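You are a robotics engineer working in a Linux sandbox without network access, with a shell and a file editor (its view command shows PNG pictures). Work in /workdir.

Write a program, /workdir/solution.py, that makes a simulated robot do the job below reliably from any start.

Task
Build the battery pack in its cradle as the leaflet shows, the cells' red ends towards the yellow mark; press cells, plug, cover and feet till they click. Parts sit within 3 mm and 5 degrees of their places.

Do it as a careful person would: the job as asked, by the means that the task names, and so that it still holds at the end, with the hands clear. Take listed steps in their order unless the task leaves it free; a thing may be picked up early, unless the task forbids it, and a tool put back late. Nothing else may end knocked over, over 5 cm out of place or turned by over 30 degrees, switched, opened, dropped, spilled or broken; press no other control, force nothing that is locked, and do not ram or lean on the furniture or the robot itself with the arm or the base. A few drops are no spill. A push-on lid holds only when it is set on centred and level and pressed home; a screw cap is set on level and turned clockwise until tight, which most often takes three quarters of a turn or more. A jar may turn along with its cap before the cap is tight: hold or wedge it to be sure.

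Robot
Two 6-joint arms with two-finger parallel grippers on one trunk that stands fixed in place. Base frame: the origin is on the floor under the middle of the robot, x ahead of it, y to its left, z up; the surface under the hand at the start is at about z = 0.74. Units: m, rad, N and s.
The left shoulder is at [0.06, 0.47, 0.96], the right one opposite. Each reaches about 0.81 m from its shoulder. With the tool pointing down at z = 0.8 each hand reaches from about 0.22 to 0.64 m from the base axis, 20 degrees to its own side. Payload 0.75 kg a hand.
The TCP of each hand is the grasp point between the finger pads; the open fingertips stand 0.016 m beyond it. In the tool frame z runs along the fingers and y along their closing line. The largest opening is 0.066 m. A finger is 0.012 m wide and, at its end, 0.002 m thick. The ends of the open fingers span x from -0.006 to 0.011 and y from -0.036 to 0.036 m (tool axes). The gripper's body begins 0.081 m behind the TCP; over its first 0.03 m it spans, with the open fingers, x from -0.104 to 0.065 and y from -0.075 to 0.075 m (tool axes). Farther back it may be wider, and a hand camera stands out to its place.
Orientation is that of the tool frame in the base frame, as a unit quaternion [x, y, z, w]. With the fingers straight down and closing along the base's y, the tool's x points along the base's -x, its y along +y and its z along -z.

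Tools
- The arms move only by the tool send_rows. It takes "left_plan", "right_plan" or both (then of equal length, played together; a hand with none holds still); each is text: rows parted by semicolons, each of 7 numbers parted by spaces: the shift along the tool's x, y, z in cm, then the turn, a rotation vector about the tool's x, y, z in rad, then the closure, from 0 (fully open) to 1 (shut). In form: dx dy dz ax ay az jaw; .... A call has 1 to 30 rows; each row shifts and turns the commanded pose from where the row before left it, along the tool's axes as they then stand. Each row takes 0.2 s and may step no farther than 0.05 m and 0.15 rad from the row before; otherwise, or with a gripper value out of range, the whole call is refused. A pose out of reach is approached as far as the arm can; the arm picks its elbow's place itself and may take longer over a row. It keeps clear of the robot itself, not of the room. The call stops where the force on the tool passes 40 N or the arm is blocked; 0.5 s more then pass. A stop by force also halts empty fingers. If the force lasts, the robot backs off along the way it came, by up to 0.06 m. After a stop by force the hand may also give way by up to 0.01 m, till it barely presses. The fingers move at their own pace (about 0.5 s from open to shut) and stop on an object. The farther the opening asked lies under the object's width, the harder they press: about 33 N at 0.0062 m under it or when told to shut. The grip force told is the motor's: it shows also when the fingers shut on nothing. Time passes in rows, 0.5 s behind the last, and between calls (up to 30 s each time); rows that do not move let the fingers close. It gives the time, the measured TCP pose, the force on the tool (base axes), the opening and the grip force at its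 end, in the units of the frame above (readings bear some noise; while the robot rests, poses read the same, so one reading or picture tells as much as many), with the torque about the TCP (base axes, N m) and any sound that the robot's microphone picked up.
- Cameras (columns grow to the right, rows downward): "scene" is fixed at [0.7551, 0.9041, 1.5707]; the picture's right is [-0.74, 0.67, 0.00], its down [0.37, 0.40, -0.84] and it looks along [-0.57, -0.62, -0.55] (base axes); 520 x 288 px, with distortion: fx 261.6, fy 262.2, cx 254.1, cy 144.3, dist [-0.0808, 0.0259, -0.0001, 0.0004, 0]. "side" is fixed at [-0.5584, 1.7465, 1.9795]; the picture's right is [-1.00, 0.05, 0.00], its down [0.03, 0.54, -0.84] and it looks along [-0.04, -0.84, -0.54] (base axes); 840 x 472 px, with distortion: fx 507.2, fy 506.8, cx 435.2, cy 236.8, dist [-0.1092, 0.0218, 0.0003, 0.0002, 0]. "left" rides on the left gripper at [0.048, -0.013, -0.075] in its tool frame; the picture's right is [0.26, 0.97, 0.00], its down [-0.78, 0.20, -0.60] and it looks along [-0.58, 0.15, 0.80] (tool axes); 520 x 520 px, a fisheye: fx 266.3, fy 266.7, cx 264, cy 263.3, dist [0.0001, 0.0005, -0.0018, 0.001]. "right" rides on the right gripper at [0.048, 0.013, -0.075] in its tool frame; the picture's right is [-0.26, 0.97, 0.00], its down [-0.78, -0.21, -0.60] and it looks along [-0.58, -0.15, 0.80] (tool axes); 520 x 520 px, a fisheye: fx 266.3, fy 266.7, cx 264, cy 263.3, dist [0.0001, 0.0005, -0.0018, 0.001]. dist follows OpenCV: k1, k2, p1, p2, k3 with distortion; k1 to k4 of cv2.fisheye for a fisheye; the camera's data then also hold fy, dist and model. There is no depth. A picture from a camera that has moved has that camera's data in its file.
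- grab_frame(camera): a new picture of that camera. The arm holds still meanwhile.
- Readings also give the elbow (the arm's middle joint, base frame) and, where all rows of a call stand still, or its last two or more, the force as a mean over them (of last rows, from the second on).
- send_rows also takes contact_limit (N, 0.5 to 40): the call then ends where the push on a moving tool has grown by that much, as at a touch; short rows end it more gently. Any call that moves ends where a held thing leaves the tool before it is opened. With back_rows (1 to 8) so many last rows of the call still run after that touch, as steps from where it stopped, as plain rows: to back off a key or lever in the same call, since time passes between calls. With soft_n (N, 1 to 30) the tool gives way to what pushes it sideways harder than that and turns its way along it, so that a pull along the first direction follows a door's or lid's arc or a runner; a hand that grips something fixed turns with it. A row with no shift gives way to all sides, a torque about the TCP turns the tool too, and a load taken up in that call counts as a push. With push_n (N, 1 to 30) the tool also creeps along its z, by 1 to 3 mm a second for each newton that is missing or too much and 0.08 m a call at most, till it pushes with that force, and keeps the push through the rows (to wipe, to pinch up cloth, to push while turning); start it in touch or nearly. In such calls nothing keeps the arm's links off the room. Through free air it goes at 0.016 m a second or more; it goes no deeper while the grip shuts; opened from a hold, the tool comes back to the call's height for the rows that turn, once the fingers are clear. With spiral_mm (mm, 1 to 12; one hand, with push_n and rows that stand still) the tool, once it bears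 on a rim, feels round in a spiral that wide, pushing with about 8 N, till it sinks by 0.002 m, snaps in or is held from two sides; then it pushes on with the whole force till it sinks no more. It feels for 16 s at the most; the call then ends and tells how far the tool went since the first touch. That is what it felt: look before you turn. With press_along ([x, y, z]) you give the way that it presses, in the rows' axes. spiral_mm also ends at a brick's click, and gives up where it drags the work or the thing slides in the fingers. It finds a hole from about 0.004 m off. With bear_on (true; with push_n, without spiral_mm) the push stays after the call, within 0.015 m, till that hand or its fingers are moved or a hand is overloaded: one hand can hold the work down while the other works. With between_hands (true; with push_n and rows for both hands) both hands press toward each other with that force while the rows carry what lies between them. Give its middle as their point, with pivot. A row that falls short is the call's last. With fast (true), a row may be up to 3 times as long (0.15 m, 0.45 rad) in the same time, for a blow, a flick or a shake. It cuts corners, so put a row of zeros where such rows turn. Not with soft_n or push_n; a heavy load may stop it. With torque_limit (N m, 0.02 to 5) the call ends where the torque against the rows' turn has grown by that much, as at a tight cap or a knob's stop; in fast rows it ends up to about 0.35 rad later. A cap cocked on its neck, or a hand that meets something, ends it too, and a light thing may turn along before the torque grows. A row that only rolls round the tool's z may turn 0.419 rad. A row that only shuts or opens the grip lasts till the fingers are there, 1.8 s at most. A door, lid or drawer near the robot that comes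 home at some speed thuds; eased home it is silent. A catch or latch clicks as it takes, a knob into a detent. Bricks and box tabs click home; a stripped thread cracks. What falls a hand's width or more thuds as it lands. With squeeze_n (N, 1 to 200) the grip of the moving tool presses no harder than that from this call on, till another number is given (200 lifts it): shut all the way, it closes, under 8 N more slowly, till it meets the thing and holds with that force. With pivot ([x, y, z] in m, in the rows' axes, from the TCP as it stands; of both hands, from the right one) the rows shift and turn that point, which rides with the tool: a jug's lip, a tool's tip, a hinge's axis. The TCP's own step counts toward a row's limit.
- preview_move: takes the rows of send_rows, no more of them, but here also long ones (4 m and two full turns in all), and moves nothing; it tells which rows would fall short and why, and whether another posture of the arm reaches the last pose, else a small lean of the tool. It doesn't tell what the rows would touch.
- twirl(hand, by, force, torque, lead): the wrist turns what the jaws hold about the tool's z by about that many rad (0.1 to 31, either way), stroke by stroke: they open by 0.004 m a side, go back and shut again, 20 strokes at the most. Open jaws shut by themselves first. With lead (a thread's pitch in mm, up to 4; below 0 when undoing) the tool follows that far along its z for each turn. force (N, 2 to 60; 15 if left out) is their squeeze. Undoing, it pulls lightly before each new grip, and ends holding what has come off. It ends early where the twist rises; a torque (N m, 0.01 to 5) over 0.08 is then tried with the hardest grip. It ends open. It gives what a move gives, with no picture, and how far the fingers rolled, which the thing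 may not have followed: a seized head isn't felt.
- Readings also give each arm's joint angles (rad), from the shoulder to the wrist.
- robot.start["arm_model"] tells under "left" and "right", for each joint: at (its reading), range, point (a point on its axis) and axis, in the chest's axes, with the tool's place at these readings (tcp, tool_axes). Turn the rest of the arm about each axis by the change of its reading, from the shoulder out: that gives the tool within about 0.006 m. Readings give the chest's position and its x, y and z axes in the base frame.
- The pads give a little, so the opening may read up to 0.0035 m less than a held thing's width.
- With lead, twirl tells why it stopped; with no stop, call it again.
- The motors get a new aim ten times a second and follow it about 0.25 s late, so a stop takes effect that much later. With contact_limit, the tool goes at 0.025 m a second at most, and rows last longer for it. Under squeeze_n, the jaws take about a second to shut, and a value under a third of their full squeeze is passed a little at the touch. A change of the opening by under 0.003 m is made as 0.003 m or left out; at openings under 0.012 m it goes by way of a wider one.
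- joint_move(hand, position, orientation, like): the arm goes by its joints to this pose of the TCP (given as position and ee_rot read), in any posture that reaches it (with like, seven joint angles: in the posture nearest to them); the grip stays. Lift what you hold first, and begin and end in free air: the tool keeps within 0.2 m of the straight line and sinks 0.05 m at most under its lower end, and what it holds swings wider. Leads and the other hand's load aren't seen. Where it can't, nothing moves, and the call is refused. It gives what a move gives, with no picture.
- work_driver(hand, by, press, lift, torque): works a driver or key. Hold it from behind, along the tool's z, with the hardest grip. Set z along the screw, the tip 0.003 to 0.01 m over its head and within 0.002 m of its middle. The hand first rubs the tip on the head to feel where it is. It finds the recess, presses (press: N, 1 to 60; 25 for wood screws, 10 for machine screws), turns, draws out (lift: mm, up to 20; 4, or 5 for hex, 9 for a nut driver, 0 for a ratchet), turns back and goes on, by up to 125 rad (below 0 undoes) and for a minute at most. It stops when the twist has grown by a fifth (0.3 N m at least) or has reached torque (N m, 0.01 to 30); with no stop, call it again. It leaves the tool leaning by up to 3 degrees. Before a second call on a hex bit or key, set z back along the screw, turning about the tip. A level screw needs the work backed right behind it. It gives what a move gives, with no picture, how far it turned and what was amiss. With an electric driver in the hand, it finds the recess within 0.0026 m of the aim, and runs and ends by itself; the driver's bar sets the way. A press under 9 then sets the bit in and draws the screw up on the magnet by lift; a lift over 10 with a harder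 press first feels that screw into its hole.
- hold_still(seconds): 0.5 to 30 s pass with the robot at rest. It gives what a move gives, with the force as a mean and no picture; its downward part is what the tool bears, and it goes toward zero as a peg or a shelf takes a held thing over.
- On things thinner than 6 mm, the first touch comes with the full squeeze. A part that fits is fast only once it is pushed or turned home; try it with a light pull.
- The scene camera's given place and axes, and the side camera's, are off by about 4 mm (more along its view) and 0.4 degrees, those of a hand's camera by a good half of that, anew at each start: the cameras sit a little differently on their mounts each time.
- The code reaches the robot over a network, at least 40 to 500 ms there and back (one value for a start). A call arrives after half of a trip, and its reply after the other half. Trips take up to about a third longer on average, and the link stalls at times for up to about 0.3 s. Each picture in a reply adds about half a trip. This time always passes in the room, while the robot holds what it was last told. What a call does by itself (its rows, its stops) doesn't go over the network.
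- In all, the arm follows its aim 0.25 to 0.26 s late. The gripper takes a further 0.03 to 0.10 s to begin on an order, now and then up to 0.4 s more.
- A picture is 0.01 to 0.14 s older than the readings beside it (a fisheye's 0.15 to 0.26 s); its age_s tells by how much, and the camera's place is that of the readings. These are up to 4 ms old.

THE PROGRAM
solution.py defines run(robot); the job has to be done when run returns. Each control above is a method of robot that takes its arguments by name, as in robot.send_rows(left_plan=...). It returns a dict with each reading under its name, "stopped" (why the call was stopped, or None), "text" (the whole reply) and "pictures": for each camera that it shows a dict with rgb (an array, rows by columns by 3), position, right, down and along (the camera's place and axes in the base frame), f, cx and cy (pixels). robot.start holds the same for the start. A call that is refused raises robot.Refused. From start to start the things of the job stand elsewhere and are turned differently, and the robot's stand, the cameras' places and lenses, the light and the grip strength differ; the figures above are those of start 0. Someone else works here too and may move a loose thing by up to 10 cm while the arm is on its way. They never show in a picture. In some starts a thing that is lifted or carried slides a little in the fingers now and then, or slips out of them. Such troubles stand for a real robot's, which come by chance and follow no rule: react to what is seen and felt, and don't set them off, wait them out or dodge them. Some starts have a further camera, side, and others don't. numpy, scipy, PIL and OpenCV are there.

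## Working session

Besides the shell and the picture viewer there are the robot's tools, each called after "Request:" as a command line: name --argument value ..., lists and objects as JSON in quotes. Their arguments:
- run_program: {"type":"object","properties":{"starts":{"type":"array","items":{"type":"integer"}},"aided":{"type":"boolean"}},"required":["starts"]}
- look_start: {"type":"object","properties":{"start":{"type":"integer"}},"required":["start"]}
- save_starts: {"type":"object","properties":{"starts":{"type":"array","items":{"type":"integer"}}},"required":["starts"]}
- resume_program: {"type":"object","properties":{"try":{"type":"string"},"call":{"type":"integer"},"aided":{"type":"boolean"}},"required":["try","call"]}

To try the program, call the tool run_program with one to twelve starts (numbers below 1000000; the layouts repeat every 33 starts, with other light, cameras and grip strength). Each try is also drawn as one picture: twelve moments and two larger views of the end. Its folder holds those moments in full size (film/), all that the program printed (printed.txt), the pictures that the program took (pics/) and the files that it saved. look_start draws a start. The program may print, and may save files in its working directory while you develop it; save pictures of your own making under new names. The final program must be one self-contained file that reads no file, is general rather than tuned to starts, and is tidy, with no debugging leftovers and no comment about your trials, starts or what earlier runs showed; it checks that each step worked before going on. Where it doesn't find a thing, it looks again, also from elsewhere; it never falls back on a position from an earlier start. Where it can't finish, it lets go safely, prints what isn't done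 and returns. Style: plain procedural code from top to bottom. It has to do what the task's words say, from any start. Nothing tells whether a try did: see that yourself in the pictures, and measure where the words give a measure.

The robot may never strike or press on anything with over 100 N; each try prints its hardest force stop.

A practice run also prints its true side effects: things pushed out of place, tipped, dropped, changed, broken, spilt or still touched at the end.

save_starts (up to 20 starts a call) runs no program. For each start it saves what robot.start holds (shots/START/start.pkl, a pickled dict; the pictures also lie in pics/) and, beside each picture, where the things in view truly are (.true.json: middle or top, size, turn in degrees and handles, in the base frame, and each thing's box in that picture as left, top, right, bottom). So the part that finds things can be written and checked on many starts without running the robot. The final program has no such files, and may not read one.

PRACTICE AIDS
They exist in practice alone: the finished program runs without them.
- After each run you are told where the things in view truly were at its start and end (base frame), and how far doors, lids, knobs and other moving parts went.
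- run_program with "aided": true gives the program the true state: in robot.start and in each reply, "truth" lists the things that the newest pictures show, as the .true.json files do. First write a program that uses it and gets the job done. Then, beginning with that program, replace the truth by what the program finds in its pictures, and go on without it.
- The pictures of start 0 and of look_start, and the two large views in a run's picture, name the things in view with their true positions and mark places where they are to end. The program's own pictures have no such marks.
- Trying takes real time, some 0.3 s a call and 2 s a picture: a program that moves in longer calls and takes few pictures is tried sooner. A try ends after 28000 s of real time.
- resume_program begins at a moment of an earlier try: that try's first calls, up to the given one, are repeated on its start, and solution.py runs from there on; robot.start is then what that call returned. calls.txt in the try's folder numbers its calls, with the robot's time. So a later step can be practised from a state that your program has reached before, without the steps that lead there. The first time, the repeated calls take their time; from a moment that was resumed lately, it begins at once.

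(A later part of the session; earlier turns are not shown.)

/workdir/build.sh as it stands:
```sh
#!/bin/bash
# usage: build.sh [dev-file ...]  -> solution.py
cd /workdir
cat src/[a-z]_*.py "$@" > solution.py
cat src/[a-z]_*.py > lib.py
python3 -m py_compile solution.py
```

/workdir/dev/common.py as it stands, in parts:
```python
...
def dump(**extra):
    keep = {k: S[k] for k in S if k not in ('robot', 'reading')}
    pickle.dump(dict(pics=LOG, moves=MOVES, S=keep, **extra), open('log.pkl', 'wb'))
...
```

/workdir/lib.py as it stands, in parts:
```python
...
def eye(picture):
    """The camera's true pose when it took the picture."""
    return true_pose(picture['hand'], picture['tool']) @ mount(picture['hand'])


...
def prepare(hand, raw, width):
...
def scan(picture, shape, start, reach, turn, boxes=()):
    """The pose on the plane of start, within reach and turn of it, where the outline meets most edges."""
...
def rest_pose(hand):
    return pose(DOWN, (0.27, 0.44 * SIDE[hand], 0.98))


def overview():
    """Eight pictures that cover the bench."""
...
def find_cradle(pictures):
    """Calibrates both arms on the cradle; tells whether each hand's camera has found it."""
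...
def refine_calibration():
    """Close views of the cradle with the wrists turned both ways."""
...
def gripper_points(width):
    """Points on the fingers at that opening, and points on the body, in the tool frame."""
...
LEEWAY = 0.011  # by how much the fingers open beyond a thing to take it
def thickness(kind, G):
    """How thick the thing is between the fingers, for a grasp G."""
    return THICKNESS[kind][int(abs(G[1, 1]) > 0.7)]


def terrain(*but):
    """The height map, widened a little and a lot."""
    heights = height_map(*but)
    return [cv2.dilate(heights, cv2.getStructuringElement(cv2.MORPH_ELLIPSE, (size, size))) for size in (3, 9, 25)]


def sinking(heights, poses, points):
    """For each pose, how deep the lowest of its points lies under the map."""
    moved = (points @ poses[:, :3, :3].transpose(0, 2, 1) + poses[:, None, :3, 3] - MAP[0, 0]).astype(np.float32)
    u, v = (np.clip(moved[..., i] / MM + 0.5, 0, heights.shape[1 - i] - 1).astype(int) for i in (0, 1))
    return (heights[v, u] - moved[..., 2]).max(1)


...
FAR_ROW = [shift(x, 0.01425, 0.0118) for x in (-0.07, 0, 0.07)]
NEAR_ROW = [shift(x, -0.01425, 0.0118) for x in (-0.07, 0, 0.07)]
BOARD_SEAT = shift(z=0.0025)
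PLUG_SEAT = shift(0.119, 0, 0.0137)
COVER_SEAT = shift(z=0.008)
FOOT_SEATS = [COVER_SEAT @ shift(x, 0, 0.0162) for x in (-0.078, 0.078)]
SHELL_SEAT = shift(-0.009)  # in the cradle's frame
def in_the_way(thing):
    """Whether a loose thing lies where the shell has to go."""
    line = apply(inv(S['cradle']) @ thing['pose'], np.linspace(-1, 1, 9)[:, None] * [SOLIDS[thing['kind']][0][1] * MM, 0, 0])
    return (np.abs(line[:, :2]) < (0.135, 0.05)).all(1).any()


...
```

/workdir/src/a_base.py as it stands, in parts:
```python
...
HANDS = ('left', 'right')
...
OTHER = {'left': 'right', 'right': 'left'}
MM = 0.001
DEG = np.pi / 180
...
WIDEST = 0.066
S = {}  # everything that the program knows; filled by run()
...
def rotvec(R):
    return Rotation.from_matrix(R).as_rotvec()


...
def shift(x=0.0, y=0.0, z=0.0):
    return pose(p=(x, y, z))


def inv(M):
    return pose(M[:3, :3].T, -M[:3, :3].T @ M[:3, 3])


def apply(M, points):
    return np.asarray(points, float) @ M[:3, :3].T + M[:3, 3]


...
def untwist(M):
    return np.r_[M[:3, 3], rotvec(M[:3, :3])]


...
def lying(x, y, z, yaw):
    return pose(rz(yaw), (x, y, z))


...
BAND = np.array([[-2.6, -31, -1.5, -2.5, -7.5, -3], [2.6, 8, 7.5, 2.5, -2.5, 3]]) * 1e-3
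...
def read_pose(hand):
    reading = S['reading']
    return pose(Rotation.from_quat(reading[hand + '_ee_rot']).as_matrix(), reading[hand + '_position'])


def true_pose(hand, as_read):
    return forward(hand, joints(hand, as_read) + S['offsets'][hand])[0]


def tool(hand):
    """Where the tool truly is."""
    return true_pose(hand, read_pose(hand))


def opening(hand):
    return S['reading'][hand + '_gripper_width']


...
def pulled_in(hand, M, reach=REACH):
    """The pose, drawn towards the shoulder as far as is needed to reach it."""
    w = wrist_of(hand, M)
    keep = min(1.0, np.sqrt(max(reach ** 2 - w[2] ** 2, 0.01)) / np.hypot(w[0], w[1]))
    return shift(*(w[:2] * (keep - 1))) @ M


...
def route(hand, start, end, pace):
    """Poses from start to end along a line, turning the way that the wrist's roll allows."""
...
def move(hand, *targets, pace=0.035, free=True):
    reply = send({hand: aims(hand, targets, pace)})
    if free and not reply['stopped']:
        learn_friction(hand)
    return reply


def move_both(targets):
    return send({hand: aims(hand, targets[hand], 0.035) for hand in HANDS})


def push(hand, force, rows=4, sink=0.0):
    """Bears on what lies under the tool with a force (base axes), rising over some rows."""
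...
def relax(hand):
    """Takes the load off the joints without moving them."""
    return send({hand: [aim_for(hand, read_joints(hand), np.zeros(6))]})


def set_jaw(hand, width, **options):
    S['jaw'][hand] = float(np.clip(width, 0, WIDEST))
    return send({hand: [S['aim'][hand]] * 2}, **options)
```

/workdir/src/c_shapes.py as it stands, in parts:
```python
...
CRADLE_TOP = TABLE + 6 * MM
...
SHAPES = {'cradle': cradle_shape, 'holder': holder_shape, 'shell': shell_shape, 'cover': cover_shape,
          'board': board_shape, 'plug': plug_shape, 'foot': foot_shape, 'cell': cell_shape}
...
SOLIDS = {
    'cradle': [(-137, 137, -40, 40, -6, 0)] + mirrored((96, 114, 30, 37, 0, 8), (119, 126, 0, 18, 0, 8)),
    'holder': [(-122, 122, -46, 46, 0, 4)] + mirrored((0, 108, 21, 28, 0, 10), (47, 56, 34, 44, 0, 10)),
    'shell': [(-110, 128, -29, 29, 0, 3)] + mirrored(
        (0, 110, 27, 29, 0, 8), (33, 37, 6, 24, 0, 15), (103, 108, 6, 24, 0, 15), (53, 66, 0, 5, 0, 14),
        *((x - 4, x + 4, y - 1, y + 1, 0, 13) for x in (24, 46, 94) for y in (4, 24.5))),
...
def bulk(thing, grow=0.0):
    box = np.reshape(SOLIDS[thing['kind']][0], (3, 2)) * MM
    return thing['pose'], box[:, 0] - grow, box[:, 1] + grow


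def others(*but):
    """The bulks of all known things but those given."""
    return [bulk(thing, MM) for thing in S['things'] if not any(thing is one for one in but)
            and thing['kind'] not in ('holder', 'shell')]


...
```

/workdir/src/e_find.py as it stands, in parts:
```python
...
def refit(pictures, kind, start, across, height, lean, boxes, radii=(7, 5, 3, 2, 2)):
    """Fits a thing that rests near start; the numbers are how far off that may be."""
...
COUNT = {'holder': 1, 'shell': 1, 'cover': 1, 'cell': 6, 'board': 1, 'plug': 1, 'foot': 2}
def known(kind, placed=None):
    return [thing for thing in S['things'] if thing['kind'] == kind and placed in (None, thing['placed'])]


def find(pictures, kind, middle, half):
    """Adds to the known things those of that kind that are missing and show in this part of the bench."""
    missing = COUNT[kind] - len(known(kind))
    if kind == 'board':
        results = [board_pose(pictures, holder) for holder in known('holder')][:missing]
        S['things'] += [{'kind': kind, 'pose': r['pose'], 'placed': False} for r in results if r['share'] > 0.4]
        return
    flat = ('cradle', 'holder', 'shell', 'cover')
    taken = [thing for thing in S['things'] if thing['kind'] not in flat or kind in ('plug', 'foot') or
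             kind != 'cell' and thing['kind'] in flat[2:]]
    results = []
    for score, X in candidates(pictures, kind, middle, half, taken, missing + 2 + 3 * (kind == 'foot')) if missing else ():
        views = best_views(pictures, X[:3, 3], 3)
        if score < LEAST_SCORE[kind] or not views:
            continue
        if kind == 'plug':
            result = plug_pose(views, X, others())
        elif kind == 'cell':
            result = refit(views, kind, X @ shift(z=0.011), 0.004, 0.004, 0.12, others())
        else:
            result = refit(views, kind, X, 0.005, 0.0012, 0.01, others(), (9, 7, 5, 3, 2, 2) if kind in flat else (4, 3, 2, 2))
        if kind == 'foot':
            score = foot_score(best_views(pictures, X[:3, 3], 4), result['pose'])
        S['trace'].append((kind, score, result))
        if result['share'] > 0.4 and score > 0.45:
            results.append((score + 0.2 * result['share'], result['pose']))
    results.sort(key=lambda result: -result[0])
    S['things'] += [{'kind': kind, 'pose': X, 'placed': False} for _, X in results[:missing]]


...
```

View /workdir/start0/pics/000_right.png

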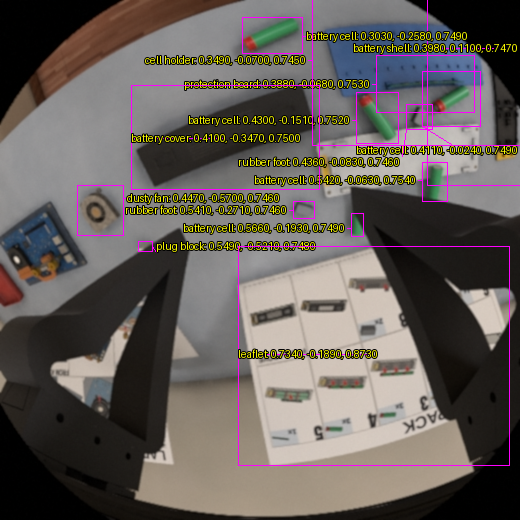

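```bash
cd /workdir && ls v runs runs/011_start0 runs/011_start0/pics | head -150; cat tsurvey.py; cat tools_truth.py; cat shots/0/pics/000_right.true.json | head -60
```

```text
runs:
002_start1
005_start0
006_start0
007_start0
008_start0
008_start1
009_start13
009_start18
009_start3
010_start0
010_start1
010_start10
010_start19
010_start2
010_start22
010_start27
010_start5
011_start0
012_start0
012_start1
013_start0

runs/011_start0:
calls.txt
film
film.png
log.pkl
pics
printed.txt
solution.py

runs/011_start0/pics:
000_left.json
000_left.png
000_right.json
000_right.png
000_scene.json
000_scene.png
000_side.json
000_side.png
002_left.json
002_left.png
003_right.json
003_right.png
006_left.json
006_left.png
007_right.json
007_right.png
009_left.json
009_left.png
010_right.json
010_right.png
013_left.json
013_left.png
014_right.json
014_right.png
018_left.json
018_left.png
022_left.json
022_left.png
026_left.json
026_left.png
030_right.json
030_right.png
033_right.json
033_right.png
038_left.json
038_left.png
040_left.json
040_left.png
043_left.json
043_left.png
045_left.json
045_left.png
049_left.json
049_left.png
051_left.json
051_left.png
054_left.json
054_left.png
056_left.json
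056_left.png
060_left.json
060_left.png
062_left.json
062_left.png
065_left.json
065_left.png
067_left.json
067_left.png
072_left.json
072_left.png
077_left.json
077_left.png
081_left.json
081_left.png
086_left.json
086_left.png
090_left.json
090_left.png
095_right.json
095_right.png
098_right.json
098_right.png
101_right.json
101_right.png
104_right.json
104_right.png
108_right.json
108_right.png
111_right.json
111_right.png
113_right.json
113_right.png
117_right.json
117_right.png
120_right.json
120_right.png
124_right.json
124_right.png
127_right.json
127_right.png
132_right.json
132_right.png
135_right.json
135_right.png
139_right.json
139_right.png
143_right.json
143_right.png
146_right.json
146_right.png
149_right.json
149_right.png
153_right.json
153_right.png
157_right.json
157_right.png
160_right.json
160_right.png
164_right.json
164_right.png

v:
a.png
b.png
c13.png
c18.png
c3.png
from off import *
from tools_truth import truth
import time,sys
names={'holder':'cell holder','shell':'battery shell','cover':'battery cover','cell':'battery cell','board':'protection board','plug':'plug block','foot':'rubber foot'}
ims=[]
for a in sys.argv[1:]:
    s=int(a.split('start')[-1].split('/')[-1])%33
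    d=load_run(a); P=d['pics'][:8]; T=truth(s); S['things']=[dict(kind='cradle',pose=S['cradle'],placed=True)]; S['trace']=[]; t0=time.time()
    survey(P); line=f'{s}: '; last=''
    for kind,sc,r in S['trace']:
        tt=[t for t in T if t['name']==names[kind]]
        e=min([np.linalg.norm(r['pose'][:2,3]-t['centre'][:2]) for t in tt]+[9])
        line+=(kind+' ' if kind!=last else '')+f"{sc:.2f}/{r['share']:.2f}{'' if e<0.025 else 'x'} "; last=kind
        if kind=='plug': line+=f"[{r['score']:.2f} x={r['pose'][2,0]:.0f}] "
    print(line,'board',len(known('board')),'n',len(S['things']),round(time.time()-t0,1))
    H=height_map(); im=cv2.applyColorMap(np.uint8(np.sqrt(H/0.27).clip(0,1)*255),cv2.COLORMAP_JET)[...,::-1].copy(); im[~S['bare']&(H==0)]=90
    ims.append(cv2.resize(np.ascontiguousarray(im.transpose(1,0,2)[::-1,::-1]),None,fx=.37,fy=.37,interpolation=cv2.INTER_AREA))
save('a',grid(ims,3))
import json,glob,pickle
def truth(s):
    seen={}
    out=[]
    for c in ['scene','left','right','side']:
        try: d=json.load(open(f'/workdir/shots/{s}/pics/000_{c}.true.json'))
        except: continue
        for t in d['things']:
            k=(t['name'],tuple(t['centre']))
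            if k not in seen:
                seen[k]=1; out.append(t)
    return out
{"time_s": 0.0, "things": [{"name": "battery shell", "centre": [0.398, 0.11, 0.747], "size": [0.238, 0.058, 0.015], "yaw": 3.0, "tilt": 0, "foot_top_z": [0.74, 0.755], "box": [427, -9, 559, 185]}, {"name": "protection board", "centre": [0.388, -0.068, 0.753], "size": [0.124, 0.004, 0.018], "yaw": -88.0, "tilt": 0, "foot_top_z": [0.744, 0.762], "box": [376, 55, 474, 112]}, {"name": "battery cell", "centre": [0.566, -0.193, 0.749], "size": [0.065, 0.018, 0.018], "yaw": 171.0, "tilt": 0, "foot_top_z": [0.74, 0.758], "box": [351, 213, 363, 236]}, {"name": "battery cell", "centre": [0.542, -0.063, 0.754], "size": [0.065, 0.018, 0.018], "yaw": -2.0, "tilt": 8, "foot_top_z": [0.74, 0.767], "box": [422, 162, 447, 201]}, {"name": "battery cell", "centre": [0.565, -0.127, 0.749], "size": [0.065, 0.018, 0.018], "yaw": -102.0, "tilt": 125, "foot_top_z": [0.737, 0.762]}, {"name": "battery cell", "centre": [0.43, -0.151, 0.752], "size": [0.065, 0.018, 0.018], "yaw": -153.0, "tilt": 87, "foot_top_z": [0.739, 0.765], "box": [356, 92, 398, 143]}, {"name": "battery cell", "centre": [0.303, -0.258, 0.749], "size": [0.065, 0.018, 0.018], "yaw": -77.0, "tilt": 0, "foot_top_z": [0.74, 0.758], "box": [242, 17, 302, 53]}, {"name": "battery cell", "centre": [0.411, -0.024, 0.749], "size": [0.065, 0.018, 0.018], "yaw": -66.0, "tilt": 136, "foot_top_z": [0.736, 0.762], "box": [422, 71, 480, 126]}, {"name": "plug block", "centre": [0.549, -0.521, 0.748], "size": [0.016, 0.04, 0.02], "yaw": -95.0, "tilt": 90, "foot_top_z": [0.74, 0.756], "box": [138, 241, 152, 251]}, {"name": "battery cover", "centre": [0.41, -0.347, 0.75], "size": [0.22, 0.058, 0.021], "yaw": -86.0, "tilt": 0, "foot_top_z": [0.74, 0.761], "box": [131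, 85, 319, 189]}, {"name": "rubber foot", "centre": [0.436, -0.083, 0.746], "size": [0.024, 0.014, 0.012], "yaw": -33.0, "tilt": 0, "foot_top_z": [0.74, 0.752], "box": [406, 104, 432, 129]}, {"name": "rubber foot", "centre": [0.541, -0.271, 0.746], "size": [0.024, 0.014, 0.012], "yaw": -122.0, "tilt": 0, "foot_top_z": [0.74, 0.752], "box": [293, 201, 314, 218]}, {"name": "cell holder", "centre": [0.349, -0.07, 0.745], "size": [0.244, 0.092, 0.01], "yaw": -88.0, "tilt": 0, "foot_top_z": [0.74, 0.75], "box": [312, -19, 521, 145]}, {"name": "leaflet", "centre": [0.734, -0.189, 0.873], "size": [0.42, 0.193, 0.265], "yaw": -87.0, "tilt": 0, "foot_top_z": [0.74, 1.005], "box": [238, 246, 509, 465]}, {"name": "dusty fan", "centre": [0.447, -0.57, 0.746], "size": [0.054, 0.058, 0.012], "yaw": -78.0, "tilt": 0, "foot_top_z": [0.74, 0.752], "box": [77, 185, 123, 235]}, {"name": "laptop drive", "centre": [0.492, 0.275, 0.795], "size": [0.07, 0.007, 0.1], "yaw": -125.0, "tilt": 0, "foot_top_z": [0.745, 0.845]}]}
```

```bash
cd /workdir && cat dev/joint.py dev/press.py && cat runs/013_start0/printed.txt | head -40 && head -c 1500 runs/013_start0/calls.txt
```

```text
def run(robot):
    begin(robot)
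    data = []
    rng = np.random.default_rng(1)
    M = {h: pose(rot([0.3 * SIDE[h] * -1, -0.15, 0]) @ rz(-1.57 * SIDE[h]) @ DOWN, (0.48, 0.13 * SIDE[h], 0.90)) for h in HANDS}
    move_both({h: [M[h]] for h in HANDS})
    q = {h: joints(h, S['aim'][h]) for h in HANDS}
    def step(dq, rows=1, phase=0):
        paths = {}
        for h in HANDS:
            paths[h] = [forward(h, q[h] + dq * min(1, (i + 1) / max(rows - 1, 1)))[0] for i in range(rows)]
            q[h] = q[h] + dq
        r = send(paths)
        data.append(dict(phase=phase, t=r['t'], **{h: (q[h].copy(), joints(h, read_pose(h)), np.array(r[h + '_joint angles']), np.array(r[h + '_wrist_force'])) for h in HANDS}))
        return r
    for sign in (1, -1, 1):
        for i in range(35):
            r = step(sign * np.array([0.6, 1.8, 0.8, 0.7, 0.7, 0.7]) * 1e-3, 1, 0)
    for i in range(6): step(np.zeros(6), 3, 1)
    for i in range(120):
        base = joints('left', M['left'])
        dq = rng.normal(size=6) * np.array([5, 15, 6, 6, 6, 6]) * 1e-3 * rng.choice([0.4, 1, 2]) - 0.15 * (q['left'] - base)
        step(dq, 2, 2)
    print(r['text']); print({k: r[k] for k in r if k.startswith('left')})
    dump(data=data)
def run(robot):
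    begin(robot)
    ok = find_cradle(overview())
    refine_calibration()
    move('right', rest_pose('right'))
    h = 'left'
    set_jaw(h, 0)
    data = []; errs = []
    rng = np.random.default_rng(0)
    for k, (R, p) in enumerate(((rz(1.57) @ DOWN, (0.53, 0.16, 0.74)), (rot([-0.45, -0.1, 0]) @ rz(-1.57) @ DOWN, (0.57, 0.08, 0.74)), (rz(0) @ DOWN, (0.33, 0.22, 0.74)))):
        M = pose(R, p) @ shift(-0.004, 0, -0.0165)
        move(h, shift(z=0.1) @ tool(h), shift(z=0.1) @ M, shift(z=0.03) @ M)
        for j, z in enumerate((0.015, 0.010, 0.005)):
            G = shift(*rng.uniform(-0.002, 0.002, 2), z) @ M
            for i in range(3):
                move(h, G)
                errs.append(np.r_[k, j, i, (tool(h)[:3, 3] - G[:3, 3]) * 1000, rotvec(tool(h)[:3, :3] @ G[:3, :3].T) / DEG])
        move(h, shift(z=-0.003) @ G, free=False); move(h, shift(z=-0.007) @ G, free=False)
        for f in (3, 8, 14, 20, 26):
            r = push(h, np.array([0, 0, -f]))
            r2 = robot.hold_still(seconds=0.5)
            print(k, f, (tool(h)[:3, 3] - M[:3, 3]) * 1000, r2[h + '_wrist_force'], r2[h + '_wrist_torque'], r['stopped'])
            data.append((read_joints(h), joints(h, S['aim'][h]), np.r_[r2[h + '_wrist_force'], r2[h + '_wrist_torque']]))
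        relax(h)
        print('relaxed', (tool(h)[:3, 3] - M[:3, 3]) * 1000)
    move(h, shift(z=0.1) @ tool(h))
    dump(data=data, errs=errs)
0 3 [1.47 1.42 0.08] [7.8, -5.9, 12.3] [0.25, 0.32, -0.04] None
0 8 [ 1.47  1.42 -0.02] [1.2, -0.9, 15.3] [0.09, 0.0, 0.01] None
0 14 [ 1.75  1.51 -0.27] [7.8, -4.5, 25.3] [0.13, 0.19, -0.01] None
0 20 [1.24 1.19 1.28] [-9.5, 5.9, 1.3] [0.04, -0.09, 0.01] stopped in row 5 (left hand): the force on the tool passed its limit at 40 N (the readings are from after the stop); the commanded pose is now the measured one
0 26 [2.08 1.04 1.65] [0.0, 0.2, 0.5] [0.01, 0.12, 0.02] stopped in row 5 (left hand): the force on the tool passed its limit at 44 N (the readings are from after the stop); the commanded pose is now the measured one
relaxed [4.1  2.5  1.24]
1 3 [ 4.57 -2.34  2.58] [-15.9, 10.4, 9.9] [-0.02, -0.1, 0.07] None
1 8 [ 4.76 -2.33  2.2 ] [-7.2, 4.7, 17.9] [0.04, -0.05, 0.08] None
1 14 [ 4.86 -2.42  1.93] [8.9, -3.9, 26.8] [0.25, 0.27, -0.16] None
1 20 [ 4.91 -2.2   1.75] [11.0, -5.8, 33.2] [0.18, 0.16, -0.18] None
1 26 [ 4.63 -1.93  3.17] [-3.4, 1.5, 1.7] [0.11, 0.21, -0.06] stopped in row 6 (left hand): the force on the tool passed its limit at 43 N (the readings are from after the stop); the commanded pose is now the measured one
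relaxed [ 4.43 -2.02  3.96]
2 3 [ 2.43 -0.2  -0.34] [-5.0, 2.9, 11.1] [-0.05, -0.14, -0.03] None
2 8 [ 2.42 -0.32 -0.53] [-1.0, 0.4, 19.8] [0.17, 0.11, 0.0] None
2 14 [ 2.42 -0.32 -0.63] [-3.4, 2.6, 25.8] [-0.07, -0.15, -0.03] None
2 20 [ 2.42 -0.52 -1.03] [4.8, -5.5, 36.3] [0.3, 0.25, -0.06] None
2 26 [ 2.4  -0.44 -0.24] [-2.2, 1.8, 1.8] [-0.05, -0.13, -0.03] stopped in row 5 (left hand): the force on the tool passed its limit at 48 N (the readings are from after the stop); the commanded pose is now the measured one
relaxed [ 1.12 -0.62  0.06]
1 2.6 s send_rows
2 3.1 s grab_frame
3 3.7 s grab_frame
4 6.9 s send_rows
5 7.3 s grab_frame
6 7.9 s grab_frame
7 10.9 s send_rows
8 11.3 s grab_frame
9 12.0 s grab_frame
10 15.2 s send_rows
11 15.6 s grab_frame
12 16.3 s grab_frame
13 22.0 s send_rows
14 25.6 s send_rows
15 26.0 s grab_frame
16 28.2 s send_rows
17 33.4 s send_rows
18 33.9 s grab_frame
19 41.2 s send_rows
20 43.1 s send_rows
21 43.5 s grab_frame
22 48.1 s send_rows
23 53.1 s send_rows
24 53.5 s grab_frame
25 60.8 s send_rows
26 61.9 s send_rows
27 62.4 s grab_frame
28 66.0 s send_rows
29 67.7 s send_rows
30 72.9 s send_rows
31 74.2 s send_rows
32 75.5 s send_rows
33 77.0 s send_rows
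34 78.3 s send_rows
35 79.7 s send_rows
36 81.0 s send_rows
37 82.7 s send_rows
38 84.0 s send_rows
39 85.6 s send_rows
40 87.1 s send_rows
41 88.4 s send_rows
42 90.3 s send_rows
43 91.7 s hold_still
44 93.7 s send_rows
45 95.1 s hold_still
46 97.0 s send_rows
47 98.5 s hold_still
48 100.5 s send_rows
49 101.9 s hold_still
50 103.8 s send_rows
51 105.2 s hold_still
52 106.3 s send_rows
53 113.3 s send_rows
54 115.9 s send_rows
55 117.2 s send_rows
56 118.5 s send_rows
57 120.0 s send_rows
58 121.5 s send_rows
59 122.9 s send_rows
60 124.2 s send_rows
61 125.7 s send_rows
62 127.0 s send_rows
63 128.6 s send_rows
64 130.1 s send_rows
65 131.4 s send_rows
66 133.3 s send_rows
67 134.7 s hold_still
68 136.6 s send_rows
69 138.1 s hold_still
70 140.1 s send_rows
71 141.5 s hold_still
72 143.4 s send_rows
73 144.8 s hold_still
74 147.
```

```bash
cd /workdir
python3 - <<'EOF'
import re
p='/workdir/src/e_find.py'
s=open(p).read()
s=s.replace("        S['trace'].append((kind, score, result))\n","")
open(p,'w').write(s)
EOF
cat > src/g_act.py <<'EOF'


# ---------------------------------------------------------------- moving about

def underside(kind):
    """Points along the lower and upper rims of a thing."""
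    low, high = np.reshape(SOLIDS[kind][0], (3, 2)).T * MM
    return np.array([(x, y, z) for x in np.linspace(low[0], high[0], int((high[0] - low[0]) / 0.012) + 2)
                     for y in np.linspace(low[1], high[1], 3) for z in (low[2], high[2])])


def travel(hand, goal, held=None):
    """Goes to the pose, no higher than is needed to pass over everything; tells whether it got there."""
    points = np.vstack(gripper_points(opening(hand)))
    if held:
        points = np.vstack([points, apply(held['grip'], underside(held['kind']))])
    path = np.array([tool(hand)] + route(hand, tool(hand), goal, 0.015))
    z = path[:, 2, 3] + np.clip(sinking(terrain(held)[2], path, points) + 0.018, 0, None)
    z = np.maximum.reduce([z, np.r_[z[1:], 0], np.r_[0, z[:-1]]])
    z = np.minimum(np.maximum.accumulate(z), np.maximum.accumulate(z[::-1])[::-1])
    raised = [pulled_in(hand, shift(z=height - M[2, 3]) @ M, 0.6) for M, height in zip(path, z)]
    first, last = (raised[:1] * 2 * int(z[0] - path[0, 2, 3] > 0.004)), (raised[-1:] * int(z[-1] - goal[2, 3] > 0.004))
    return not move(hand, *first, *raised[1:-1][::1 if held else 2], *last * 2, goal)['stopped']


def settle(hand, goal, tolerance, pace=0.012):
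    """Moves straight to the pose and corrects till the tool is within tolerance of it."""
    for _ in range(4):
        if move(hand, goal, pace=pace)['stopped']:
            return False
        miss = untwist(inv(goal) @ tool(hand))
        if np.linalg.norm(miss[:3]) < tolerance and np.linalg.norm(miss[3:]) < 10 * tolerance:
            break
    return True


def rise(hand, height):
    return not move(hand, pulled_in(hand, shift(z=height) @ tool(hand), 0.6), pace=0.012, free=False)['stopped']


def go_to_rest(hand):
    if np.linalg.norm(tool(hand)[:3, 3] - rest_pose(hand)[:3, 3]) > 0.03:
        travel(hand, rest_pose(hand))
    if S['jaw'][hand] < WIDEST:
        set_jaw(hand, WIDEST)


def look_around():
    """Finds all loose things anew."""
    for hand in HANDS:
        go_to_rest(hand)
    survey(overview())
    move_both({hand: [rest_pose(hand)] for hand in HANDS})


# ---------------------------------------------------------------- measuring from close by

def track(picture, thing):
    """Measures a resting thing anew; tells whether it is about where it was thought to be."""
    kind, boxes = thing['kind'], others(thing)
    results = [refit([picture], kind, start, 0.003, 0.0012, 0.03 if kind == 'cell' else 0.01, boxes)
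               for start in (thing['pose'], scan(picture, SHAPES[kind], thing['pose'], 0.009, 10 * DEG, boxes))]
    result = max(results, key=lambda result: result['count'])
    if result['share'] < 0.5 or result['count'] < 14:
        return False
    thing['pose'] = result['pose']
    return True


def measure_grip(picture, thing):
    """Measures how the thing lies between the fingers; tells whether it is seen there."""
    frame = true_pose(picture['hand'], picture['tool'])
    closing = np.abs(thing['grip'][1, :3]) > 0.7
    spread = np.r_[np.where(closing, 0.0007, 0.004), np.where(closing, 8 * DEG, 1.2 * DEG)]
    if thing['kind'] == 'cell':
        spread[3] = 1e-5
    result = fit([picture], SHAPES[thing['kind']], frame @ thing['grip'], spread, radii=(12, 9, 7, 5, 3, 2, 2))
    if result['share'] < 0.4 or result['count'] < 10:
        return False
    thing['grip'] = inv(frame) @ result['pose']
    return True


def measure_station(picture, held):
    """Measures the cradle, and the shell in it, as this picture has them."""
    cradle, = known('cradle')
    frame = true_pose(picture['hand'], picture['tool'])
    boxes = [bulk(dict(held, pose=frame @ held['grip']), 1.5 * MM)] if held else []
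    boxes += others(held, cradle)
    before = cradle['pose']
    result = fit([picture], cradle_shape, before, [0.002] * 3 + [0.4 * DEG] * 3, boxes + [bulk(shell, MM) for shell in known('shell', True)])
    change = result['pose'] @ inv(before) if result['share'] > 0.4 and result['count'] > 25 else np.eye(4)
    for shell in known('shell', True):
        result = fit([picture], shell_shape, change @ shell['pose'], [0.0005, 0.0005, 0.0002, 0.001, 0.001, 0.004], boxes, (4, 3, 2, 2))
        if result['share'] > 0.4 and result['count'] > 25:
            change, moved = result['pose'] @ inv(shell['pose']), change
            cradle['pose'] = inv(change) @ moved @ before
    for thing in S['things']:
        if thing['placed']:
            thing['pose'] = change @ thing['pose']


def seat_frame(kind):
    return known('cradle' if kind == 'shell' else 'shell')[0]['pose']


# ---------------------------------------------------------------- taking and putting

def take(plan):
    """Picks the thing up as planned; tells whether the hand holds it."""
    hand, thing, G = plan['hand'], plan['thing'], plan['grasp']
    kind, planned = thing['kind'], thing['pose']
    in_thing = inv(planned) @ plan['from'] @ G
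    width = thickness(kind, G)
    go_to_rest(OTHER[hand])
    S['jaw'][hand] = WIDEST
    travel(hand, shift(z=0.06) @ planned @ in_thing)
    for height in (0.03, 0.0):
        if not track(look(hand), thing):
            look_around()
            return False
        miss = untwist(inv(planned) @ thing['pose'])
        if np.linalg.norm(miss[:3]) > 0.01 or np.linalg.norm(miss[3:]) > 12 * DEG:
            return False
        goal = thing['pose'] @ in_thing
        if height:
            move(hand, shift(z=height) @ goal, pace=0.012)
    S['jaw'][hand] = min(width + LEEWAY, WIDEST)
    settle(hand, shift(z=0.02) @ goal, 0.001)
    move(hand, goal, pace=0.006, free=False)
    relax(hand)
    set_jaw(hand, 0)
    thing['grip'] = inv(G)
    if holds(hand, thing) and rise(hand, 0.03) and measure_grip(look(hand), thing):
        return True
    let_go(hand, thing)
    look_around()
    return False


def holds(hand, thing):
    width = thickness(thing['kind'], inv(thing['grip']))
    return width - 0.005 < opening(hand) < width + 0.004


def let_go(hand, thing):
    relax(hand)
    thing['pose'] = tool(hand) @ thing['grip']
    set_jaw(hand, thickness(thing['kind'], inv(thing['grip'])) + 0.004)
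    rise(hand, 0.02)
    S['jaw'][hand] = WIDEST
    rise(hand, 0.025)


def set_down(plan):
    """Puts the held thing on a free spot of the bench."""
    hand, thing = plan['hand'], plan['thing']
    goal = lambda height: shift(z=height) @ plan['to'] @ inv(thing['grip'])
    if travel(hand, goal(0.025), thing) and holds(hand, thing):
        measure_grip(look(hand), thing)
        settle(hand, goal(0.004), 0.0015)
        move(hand, goal(0), pace=0.004, free=False)
        push(hand, np.array([0, 0, -3.0]), 2, 0.001)
    let_go(hand, thing)
    thing['pose'] = plan['rest']
    if not track(look(hand), thing):
        look_around()


MOUTH = {'shell': 0.010, 'cell': 0.014, 'board': 0.014, 'plug': 0.008, 'cover': 0.010, 'foot': 0.007}


def put_in(plan, seat):
    """Brings the held thing into its seat and presses it home; tells whether it sits there."""
    hand, thing = plan['hand'], plan['thing']
    kind = thing['kind']
    turned = inv(seat_frame(kind) @ seat) @ plan['to']
    goal = lambda height: shift(z=height) @ seat_frame(kind) @ seat @ turned @ inv(thing['grip'])
    travel(hand, goal(MOUTH[kind] + 0.018), thing)
    for height in (MOUTH[kind] + 0.002, MOUTH[kind]):
        picture = look(hand)
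        if not holds(hand, thing) or not measure_grip(picture, thing):
            let_go(hand, thing)
            look_around()
            return False
        measure_station(picture, thing)
        settle(hand, goal(height), 0.0006)
    move(hand, goal(0.002), pace=0.003, free=False)
    clicks = S['clicks']
    for force in (4, 10, 16, 22) if kind not in ('shell',) else (4,):
        reply = push(hand, np.array([0, 0, -force]), 3, 0.002)
        note('push', force, untwist(inv(goal(0)) @ tool(hand)) * [1000, 1000, 1000, 57, 57, 57], reply[hand + '_wrist_force'], S['clicks'] - clicks, reply['stopped'])
        if reply['stopped'] or S['clicks'] > clicks:
            break
    let_go(hand, thing)
    thing.update(pose=seat_frame(kind) @ seat, placed=True)
    picture = look(hand)
    measure_station(picture, None)
    return True
EOF
cat > src/z_run.py <<'EOF'


# ---------------------------------------------------------------- the job

def begin(robot):
    S.clear()
    S.update(robot=robot, reading=dict(robot.start), sightings=[], clicks=0, goal={}, cradle=lying(0, 0, CRADLE_TOP, 0))
    for key in ('offsets', 'mount'):
        S[key] = {hand: np.zeros(6) for hand in HANDS}
    S['aim'] = {hand: read_pose(hand) for hand in HANDS}
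    S['band'] = {hand: BAND.copy() for hand in HANDS}
    S['jaw'] = {hand: WIDEST for hand in HANDS}
    for hand in HANDS:
        anchor(hand)


def clear_cradle():
    for _ in range(10):
        cells = [cell for cell in known('cell', False) if in_the_way(cell)]
        if not cells:
            return True
        plan = plan_seating(cells, [seat_frame('shell') @ SHELL_SEAT @ FAR_ROW[1]], park=True)
        if np.isfinite(plan['cost']) and take(plan):
            set_down(plan)
    return False


def install(kind, seats):
    """Brings things of that kind into all the seats; tells whether that has worked."""
    seats = list(seats)
    for _ in range(2 * len(seats) + 5):
        if not known(kind, False):
            look_around()
            continue
        plan = plan_seating(known(kind, False), [seat_frame(kind) @ seat for seat in seats])
        if not np.isfinite(plan['cost']):
            look_around()
        elif take(plan):
            if plan['spot']:
                set_down(plan)
            elif put_in(plan, seats[plan['seat']]):
                seats.pop(plan['seat'])
        if not seats:
            return True
    return False


def run(robot):
    begin(robot)
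    pictures = overview()
    if not find_cradle(pictures):
        print('Nothing is done: the cradle was not found.')
        return
    refine_calibration()
    S['things'] = [{'kind': 'cradle', 'pose': S['cradle'], 'placed': True}]
    survey(pictures)
    clear_cradle()
    for kind, seats in (('shell', [SHELL_SEAT]), ('cell', FAR_ROW), ('cell', NEAR_ROW), ('board', [BOARD_SEAT]),
                        ('plug', [PLUG_SEAT]), ('cover', [COVER_SEAT]), ('foot', FOOT_SEATS)):
        if not install(kind, seats):
            print('Not done: the', kind, 'and what comes after it.')
            break
    for hand in HANDS:
        go_to_rest(hand)
EOF
cat >> src/a_base.py <<'EOF'


def anchor(hand):
    """Gives the arm a known aim, near where it stands."""
    M = shift(z=0.005) @ read_pose(hand)
    try:
        S['reading'].update(S['robot'].joint_move(hand=hand, position=M[:3, 3].tolist(),
                                                  orientation=Rotation.from_matrix(M[:3, :3]).as_quat().tolist()))
        S['aim'][hand] = M
    except S['robot'].Refused:
        pass
EOF
cat > dev/trace.py <<'EOF'


import pickle, time, traceback
np.set_printoptions(linewidth=200, suppress=True, precision=1)
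LOG, FITS, TRUTH, EVENTS = [], [], [], []
def note(*a):
    print(f"[{S['reading']['t']:.0f}|{len(LOG) - 1}]", *a, flush=True)
_look = look
def look(hand):
    raw = S['robot'].grab_frame(camera=hand)
    p = prepare(hand, raw['pictures'][hand], opening(hand))
    p['index'] = len(LOG)
    LOG.append({k: v for k, v in p.items() if k not in ('smooth', 'free')})
    LOG[-1].update(t=S['reading']['t'], truth=raw.get('truth'), things=[dict(t) for t in S.get('things', [])])
    return p
_fit = fit
def fit(pictures, shape, start, spread, boxes=(), *a, **k):
    r = _fit(pictures, shape, start, spread, boxes, *a, **k)
    FITS.append(dict(r, pics=[p.get('index') for p in pictures], shape=shape.__name__, start=start, spread=spread, boxes=boxes))
    return r
def six(M): return untwist(M) * [1000, 1000, 1000, 1 / DEG, 1 / DEG, 1 / DEG]
def lean(M): return int(np.degrees(np.arccos(min(1, -M[2, 2]))))
_plan = plan_seating
def plan_seating(things, seats, park=False):
    p = _plan(things, seats, park)
    if np.isfinite(p['cost']):
        note('PLAN', things[0]['kind'], p['hand'], 'spot' if p['spot'] else f"seat{p['seat']}", f"cost {p['cost']:.1f} lean", lean(p['from'] @ p['grasp']), lean(p['to'] @ p['grasp']), 'from', p['from'][:3, 3] * 1000, 'to', p['to'][:3, 3] * 1000)
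    else: note('PLAN', things[0]['kind'], 'none')
    return p
_track = track
def track(picture, thing):
    before = thing['pose']; n = len(FITS)
    ok = _track(picture, thing)
    r = max(FITS[n:], key=lambda r: r['count'])
    note(' track', ok, six(inv(before) @ r['pose']), r['count'], f"{r['share']:.2f}")
    return ok
_grip = measure_grip
def measure_grip(picture, thing):
    before = thing['grip']
    ok = _grip(picture, thing)
    note(' grip', ok, six(inv(before) @ thing['grip']), FITS[-1]['count'], f"{FITS[-1]['share']:.2f}", f"w {picture['opening'] * 1000:.1f}")
    return ok
_station = measure_station
def measure_station(picture, held):
    before = [t['pose'] for t in known('cradle') + known('shell', True)]; n = len(FITS)
    r = _station(picture, held)
    note(' station', *[six(inv(b) @ t['pose']) for b, t in zip(before, known('cradle') + known('shell', True))][-1:], [(f['count'], round(float(f['share']), 2)) for f in FITS[n:]])
    return r
_settle = settle
def settle(hand, goal, *a, **k):
    r = _settle(hand, goal, *a, **k)
    e = tool(hand) @ inv(goal)
    note(' settle', (tool(hand)[:3, 3] - goal[:3, 3]) * 1000, rotvec(e[:3, :3]) / DEG)
    return r
_send = send
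def send(paths, **options):
    r = _send(paths, **options)
    if r['stopped']: note('  STOP', r['stopped'][:150])
    for line in r['text'].split('\n'):
        if any(w in line.lower() for w in ('sound', 'heard', 'click', 'thud', 'microphone')): note('  SOUND', line[:150])
    return r
_survey = survey
def survey(pictures):
    _survey(pictures)
    note('SURVEY', {k: len(known(k)) for k in COUNT})
_run = run
def run(robot):
    try: _run(robot)
    except Exception: traceback.print_exc(file=__import__('sys').stdout)
    finally:
        keep = {k: S[k] for k in S if k not in ('robot', 'reading')}
        pickle.dump(dict(pics=LOG, fits=FITS, S=keep), open('log.pkl', 'wb'))
        print('cpu', round(time.process_time()))
EOF
./build.sh dev/trace.py
```

```text
(no output)
```

Request:
run_program --starts '[0]' --aided true

```text
start 0: the program ran to its end; ended at 808 s after 427 calls; force stops 1, the hardest at 43 N; side effects: none; picture: runs/014_start0/film.png
truly, at the start (base frame, m): battery shell middle [0.398, 0.11, 0.747], turned 3.0 degrees; protection board middle [0.388, -0.068, 0.753], turned -88.0 degrees; battery cell middle [0.566, -0.193, 0.749], turned 171.0 degrees; battery cell middle [0.542, -0.063, 0.754], turned -2.0 degrees; battery cell middle [0.565, -0.127, 0.749], turned -102.0 degrees; battery cell middle [0.43, -0.151, 0.752], turned -153.0 degrees; battery cell middle [0.303, -0.258, 0.749], turned -77.0 degrees; battery cell middle [0.411, -0.024, 0.749], turned -66.0 degrees; plug block middle [0.549, -0.521, 0.748], turned -95.0 degrees; battery cover middle [0.41, -0.347, 0.75], turned -86.0 degrees; rubber foot middle [0.436, -0.083, 0.746], turned -33.0 degrees; rubber foot middle [0.541, -0.271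, 0.746], turned -122.0 degrees; cell holder middle [0.349, -0.07, 0.745], turned -88.0 degrees; leaflet middle [0.734, -0.189, 0.873], turned -87.0 degrees; dusty fan middle [0.447, -0.57, 0.746], turned -78.0 degrees; laptop drive middle [0.492, 0.275, 0.795], turned -125.0 degrees
truly, at the end (base frame, m): battery shell middle [0.496, -0.027, 0.758], turned -81.0 degrees; protection board middle [0.46, -0.092, 0.748], turned 106.0 degrees; battery cell middle [0.492, -0.09, 0.765], turned -81.0 degrees; battery cell middle [0.615, 0.015, 0.749], turned -92.0 degrees; battery cell middle [0.463, -0.169, 0.755], turned -76.0 degrees; battery cell middle [0.504, -0.023, 0.769], turned -92.0 degrees; battery cell middle [0.52, -0.085, 0.767], turned -81.0 degrees; battery cell middle [0.479, -0.021, 0.764], turned -80.0 degrees; plug block middle [0.549, -0.521, 0.748], turned -95.0 degrees; battery cover middle [0.41, -0.347, 0.75], turned -86.0 degrees; rubber foot middle [0.435, -0.084, 0.746], turned -35.0 degrees; rubber foot middle [0.541, -0.271, 0.746], turned -122.0 degrees; green network lead middle [0.466, 0.415, 0.743]; dusty fan middle [0.447, -0.57, 0.746], turned -78.0 degrees; laptop drive middle [0.492, 0.275, 0.795], turned -125.0 degrees; drive holder middle [0.492, 0.275, 0.753], turned -125.0 degrees
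 0 None
[524|62] push 16 [ 1.2  0.6 -0.4  0.1  0.   0.1] [7.0, 3.5, 22.0] 0 None
[526|62] push 22 [ 1.8  0.9  2.4  0.4 -0.1  0.1] [8.2, 5.2, 24.0] 0 None
[532|63]  station [-0.2 -0.1  0.1 -0.   0.1  0. ] [(158, 0.84), (9, 0.04)]
[532|63] PLAN cell right seat0 cost 3.9 lean 22 18 from [409.9 -17.9 748.8] to [476.  -12.8 758.4]
[536|64]  track True [-1.1  1.   0.1 -0.  -0.8 -0.1] 81 0.95
[539|65]  track True [ 0.2  0.   0.5  0.  -0.3 -0. ] 81 0.95
[545|65]  settle [-0.4 -0.6  0.6] [-0.1 -0.  -0.1]
[552|66]  grip True [-0.3  0.  -1.1 -0.   0.  -0.5] 52 0.96 w 16.8
[555|67]  grip True [ 0.4 -0.   0.7  0.   0.  -0.3] 47 0.87 w 16.8
[555|67]  station [-0.   0.2 -0.2 -0.  -0.   0.1] [(48, 0.83), (1, 0.01)]
[562|67]  settle [ 0.6 -0.   0.8] [ 0.2 -0.2  0. ]
[562|68]  grip True [ 0.1  0.1  0.  -0.  -0.6  0.1] 50 0.93 w 16.8
[562|68]  station [-0.  -0.  -0.1 -0.   0.1 -0. ] [(39, 0.76), (1, 0.04)]
[569|68]  settle [ 0.4 -0.5 -1.4] [-0.   0.2 -0.2]
[573|68] push 4 [-3.4 -1.2 -8.   0.3 -0.2 -0. ] [-12.7, -12.3, 10.3] 0 None
[574|68] push 10 [-3.1 -0.9 -7.   0.1 -0.2 -0.3] [-11.9, -12.6, 16.3] 0 None
[576|68]   SOUND heard: snap
[576|68] push 16 [-2.9 -0.6 -6.4 -0.  -0.1 -0.7] [-7.5, -6.9, 22.4] 0 None
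[578|68] push 22 [-2.6 -0.5 -6.2  0.1 -0.1 -1. ] [7.8, 7.4, 27.9] 0 None
[585|69]  station [ 0.8  0.2  0.2  0.1 -0.   0. ] [(52, 0.62), (14, 0.17)]
[585|69] PLAN board right seat0 cost 3.1 lean 0 0 from [387.  -62.7 744.8] to [491.9 -83.3 748.7]
[588|70]  track True [ 0.9 -0.5 -0.1 -0.9 -0.   0.5] 139 0.98
[590|71]  track True [ 0.3 -0.2 -0.1 -0.8 -0.1 -0. ] 106 0.75
[596|71]  settle [-0.1 -0.5 -0.7] [ 0.   0.2 -0.1]
[602|72]  grip True [ 0.1  0.  -0.5 -0.2 -2.2  0.1] 39 0.58 w 0.3
[610|73]  grip False [0. 0. 0. 0. 0. 0.] 21 0.31 w 0.3
[637|81] SURVEY {'holder': 1, 'shell': 1, 'cover': 1, 'cell': 6, 'board': 0, 'plug': 1, 'foot': 2}
[665|89] SURVEY {'holder': 1, 'shell': 1, 'cover': 1, 'cell': 6, 'board': 0, 'plug': 1, 'foot': 2}
[691|97] SURVEY {'holder': 1, 'shell': 1, 'cover': 1, 'cell': 6, 'board': 0, 'plug': 1, 'foot': 2}
[718|105] SURVEY {'holder': 1, 'shell': 1, 'cover': 1, 'cell': 6, 'board': 0, 'plug': 1, 'foot': 2}
[745|113] SURVEY {'holder': 1, 'shell': 1, 'cover': 1, 'cell': 6, 'board': 0, 'plug': 1, 'foot': 2}
[772|121] SURVEY {'holder': 1, 'shell': 1, 'cover': 1, 'cell': 6, 'board': 0, 'plug': 1, 'foot': 2}
[798|129] SURVEY {'holder': 1, 'shell': 1, 'cover': 1, 'cell': 6, 'board': 0, 'plug': 1, 'foot': 2}
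Not done: the board and what comes after it.
cpu 94
```

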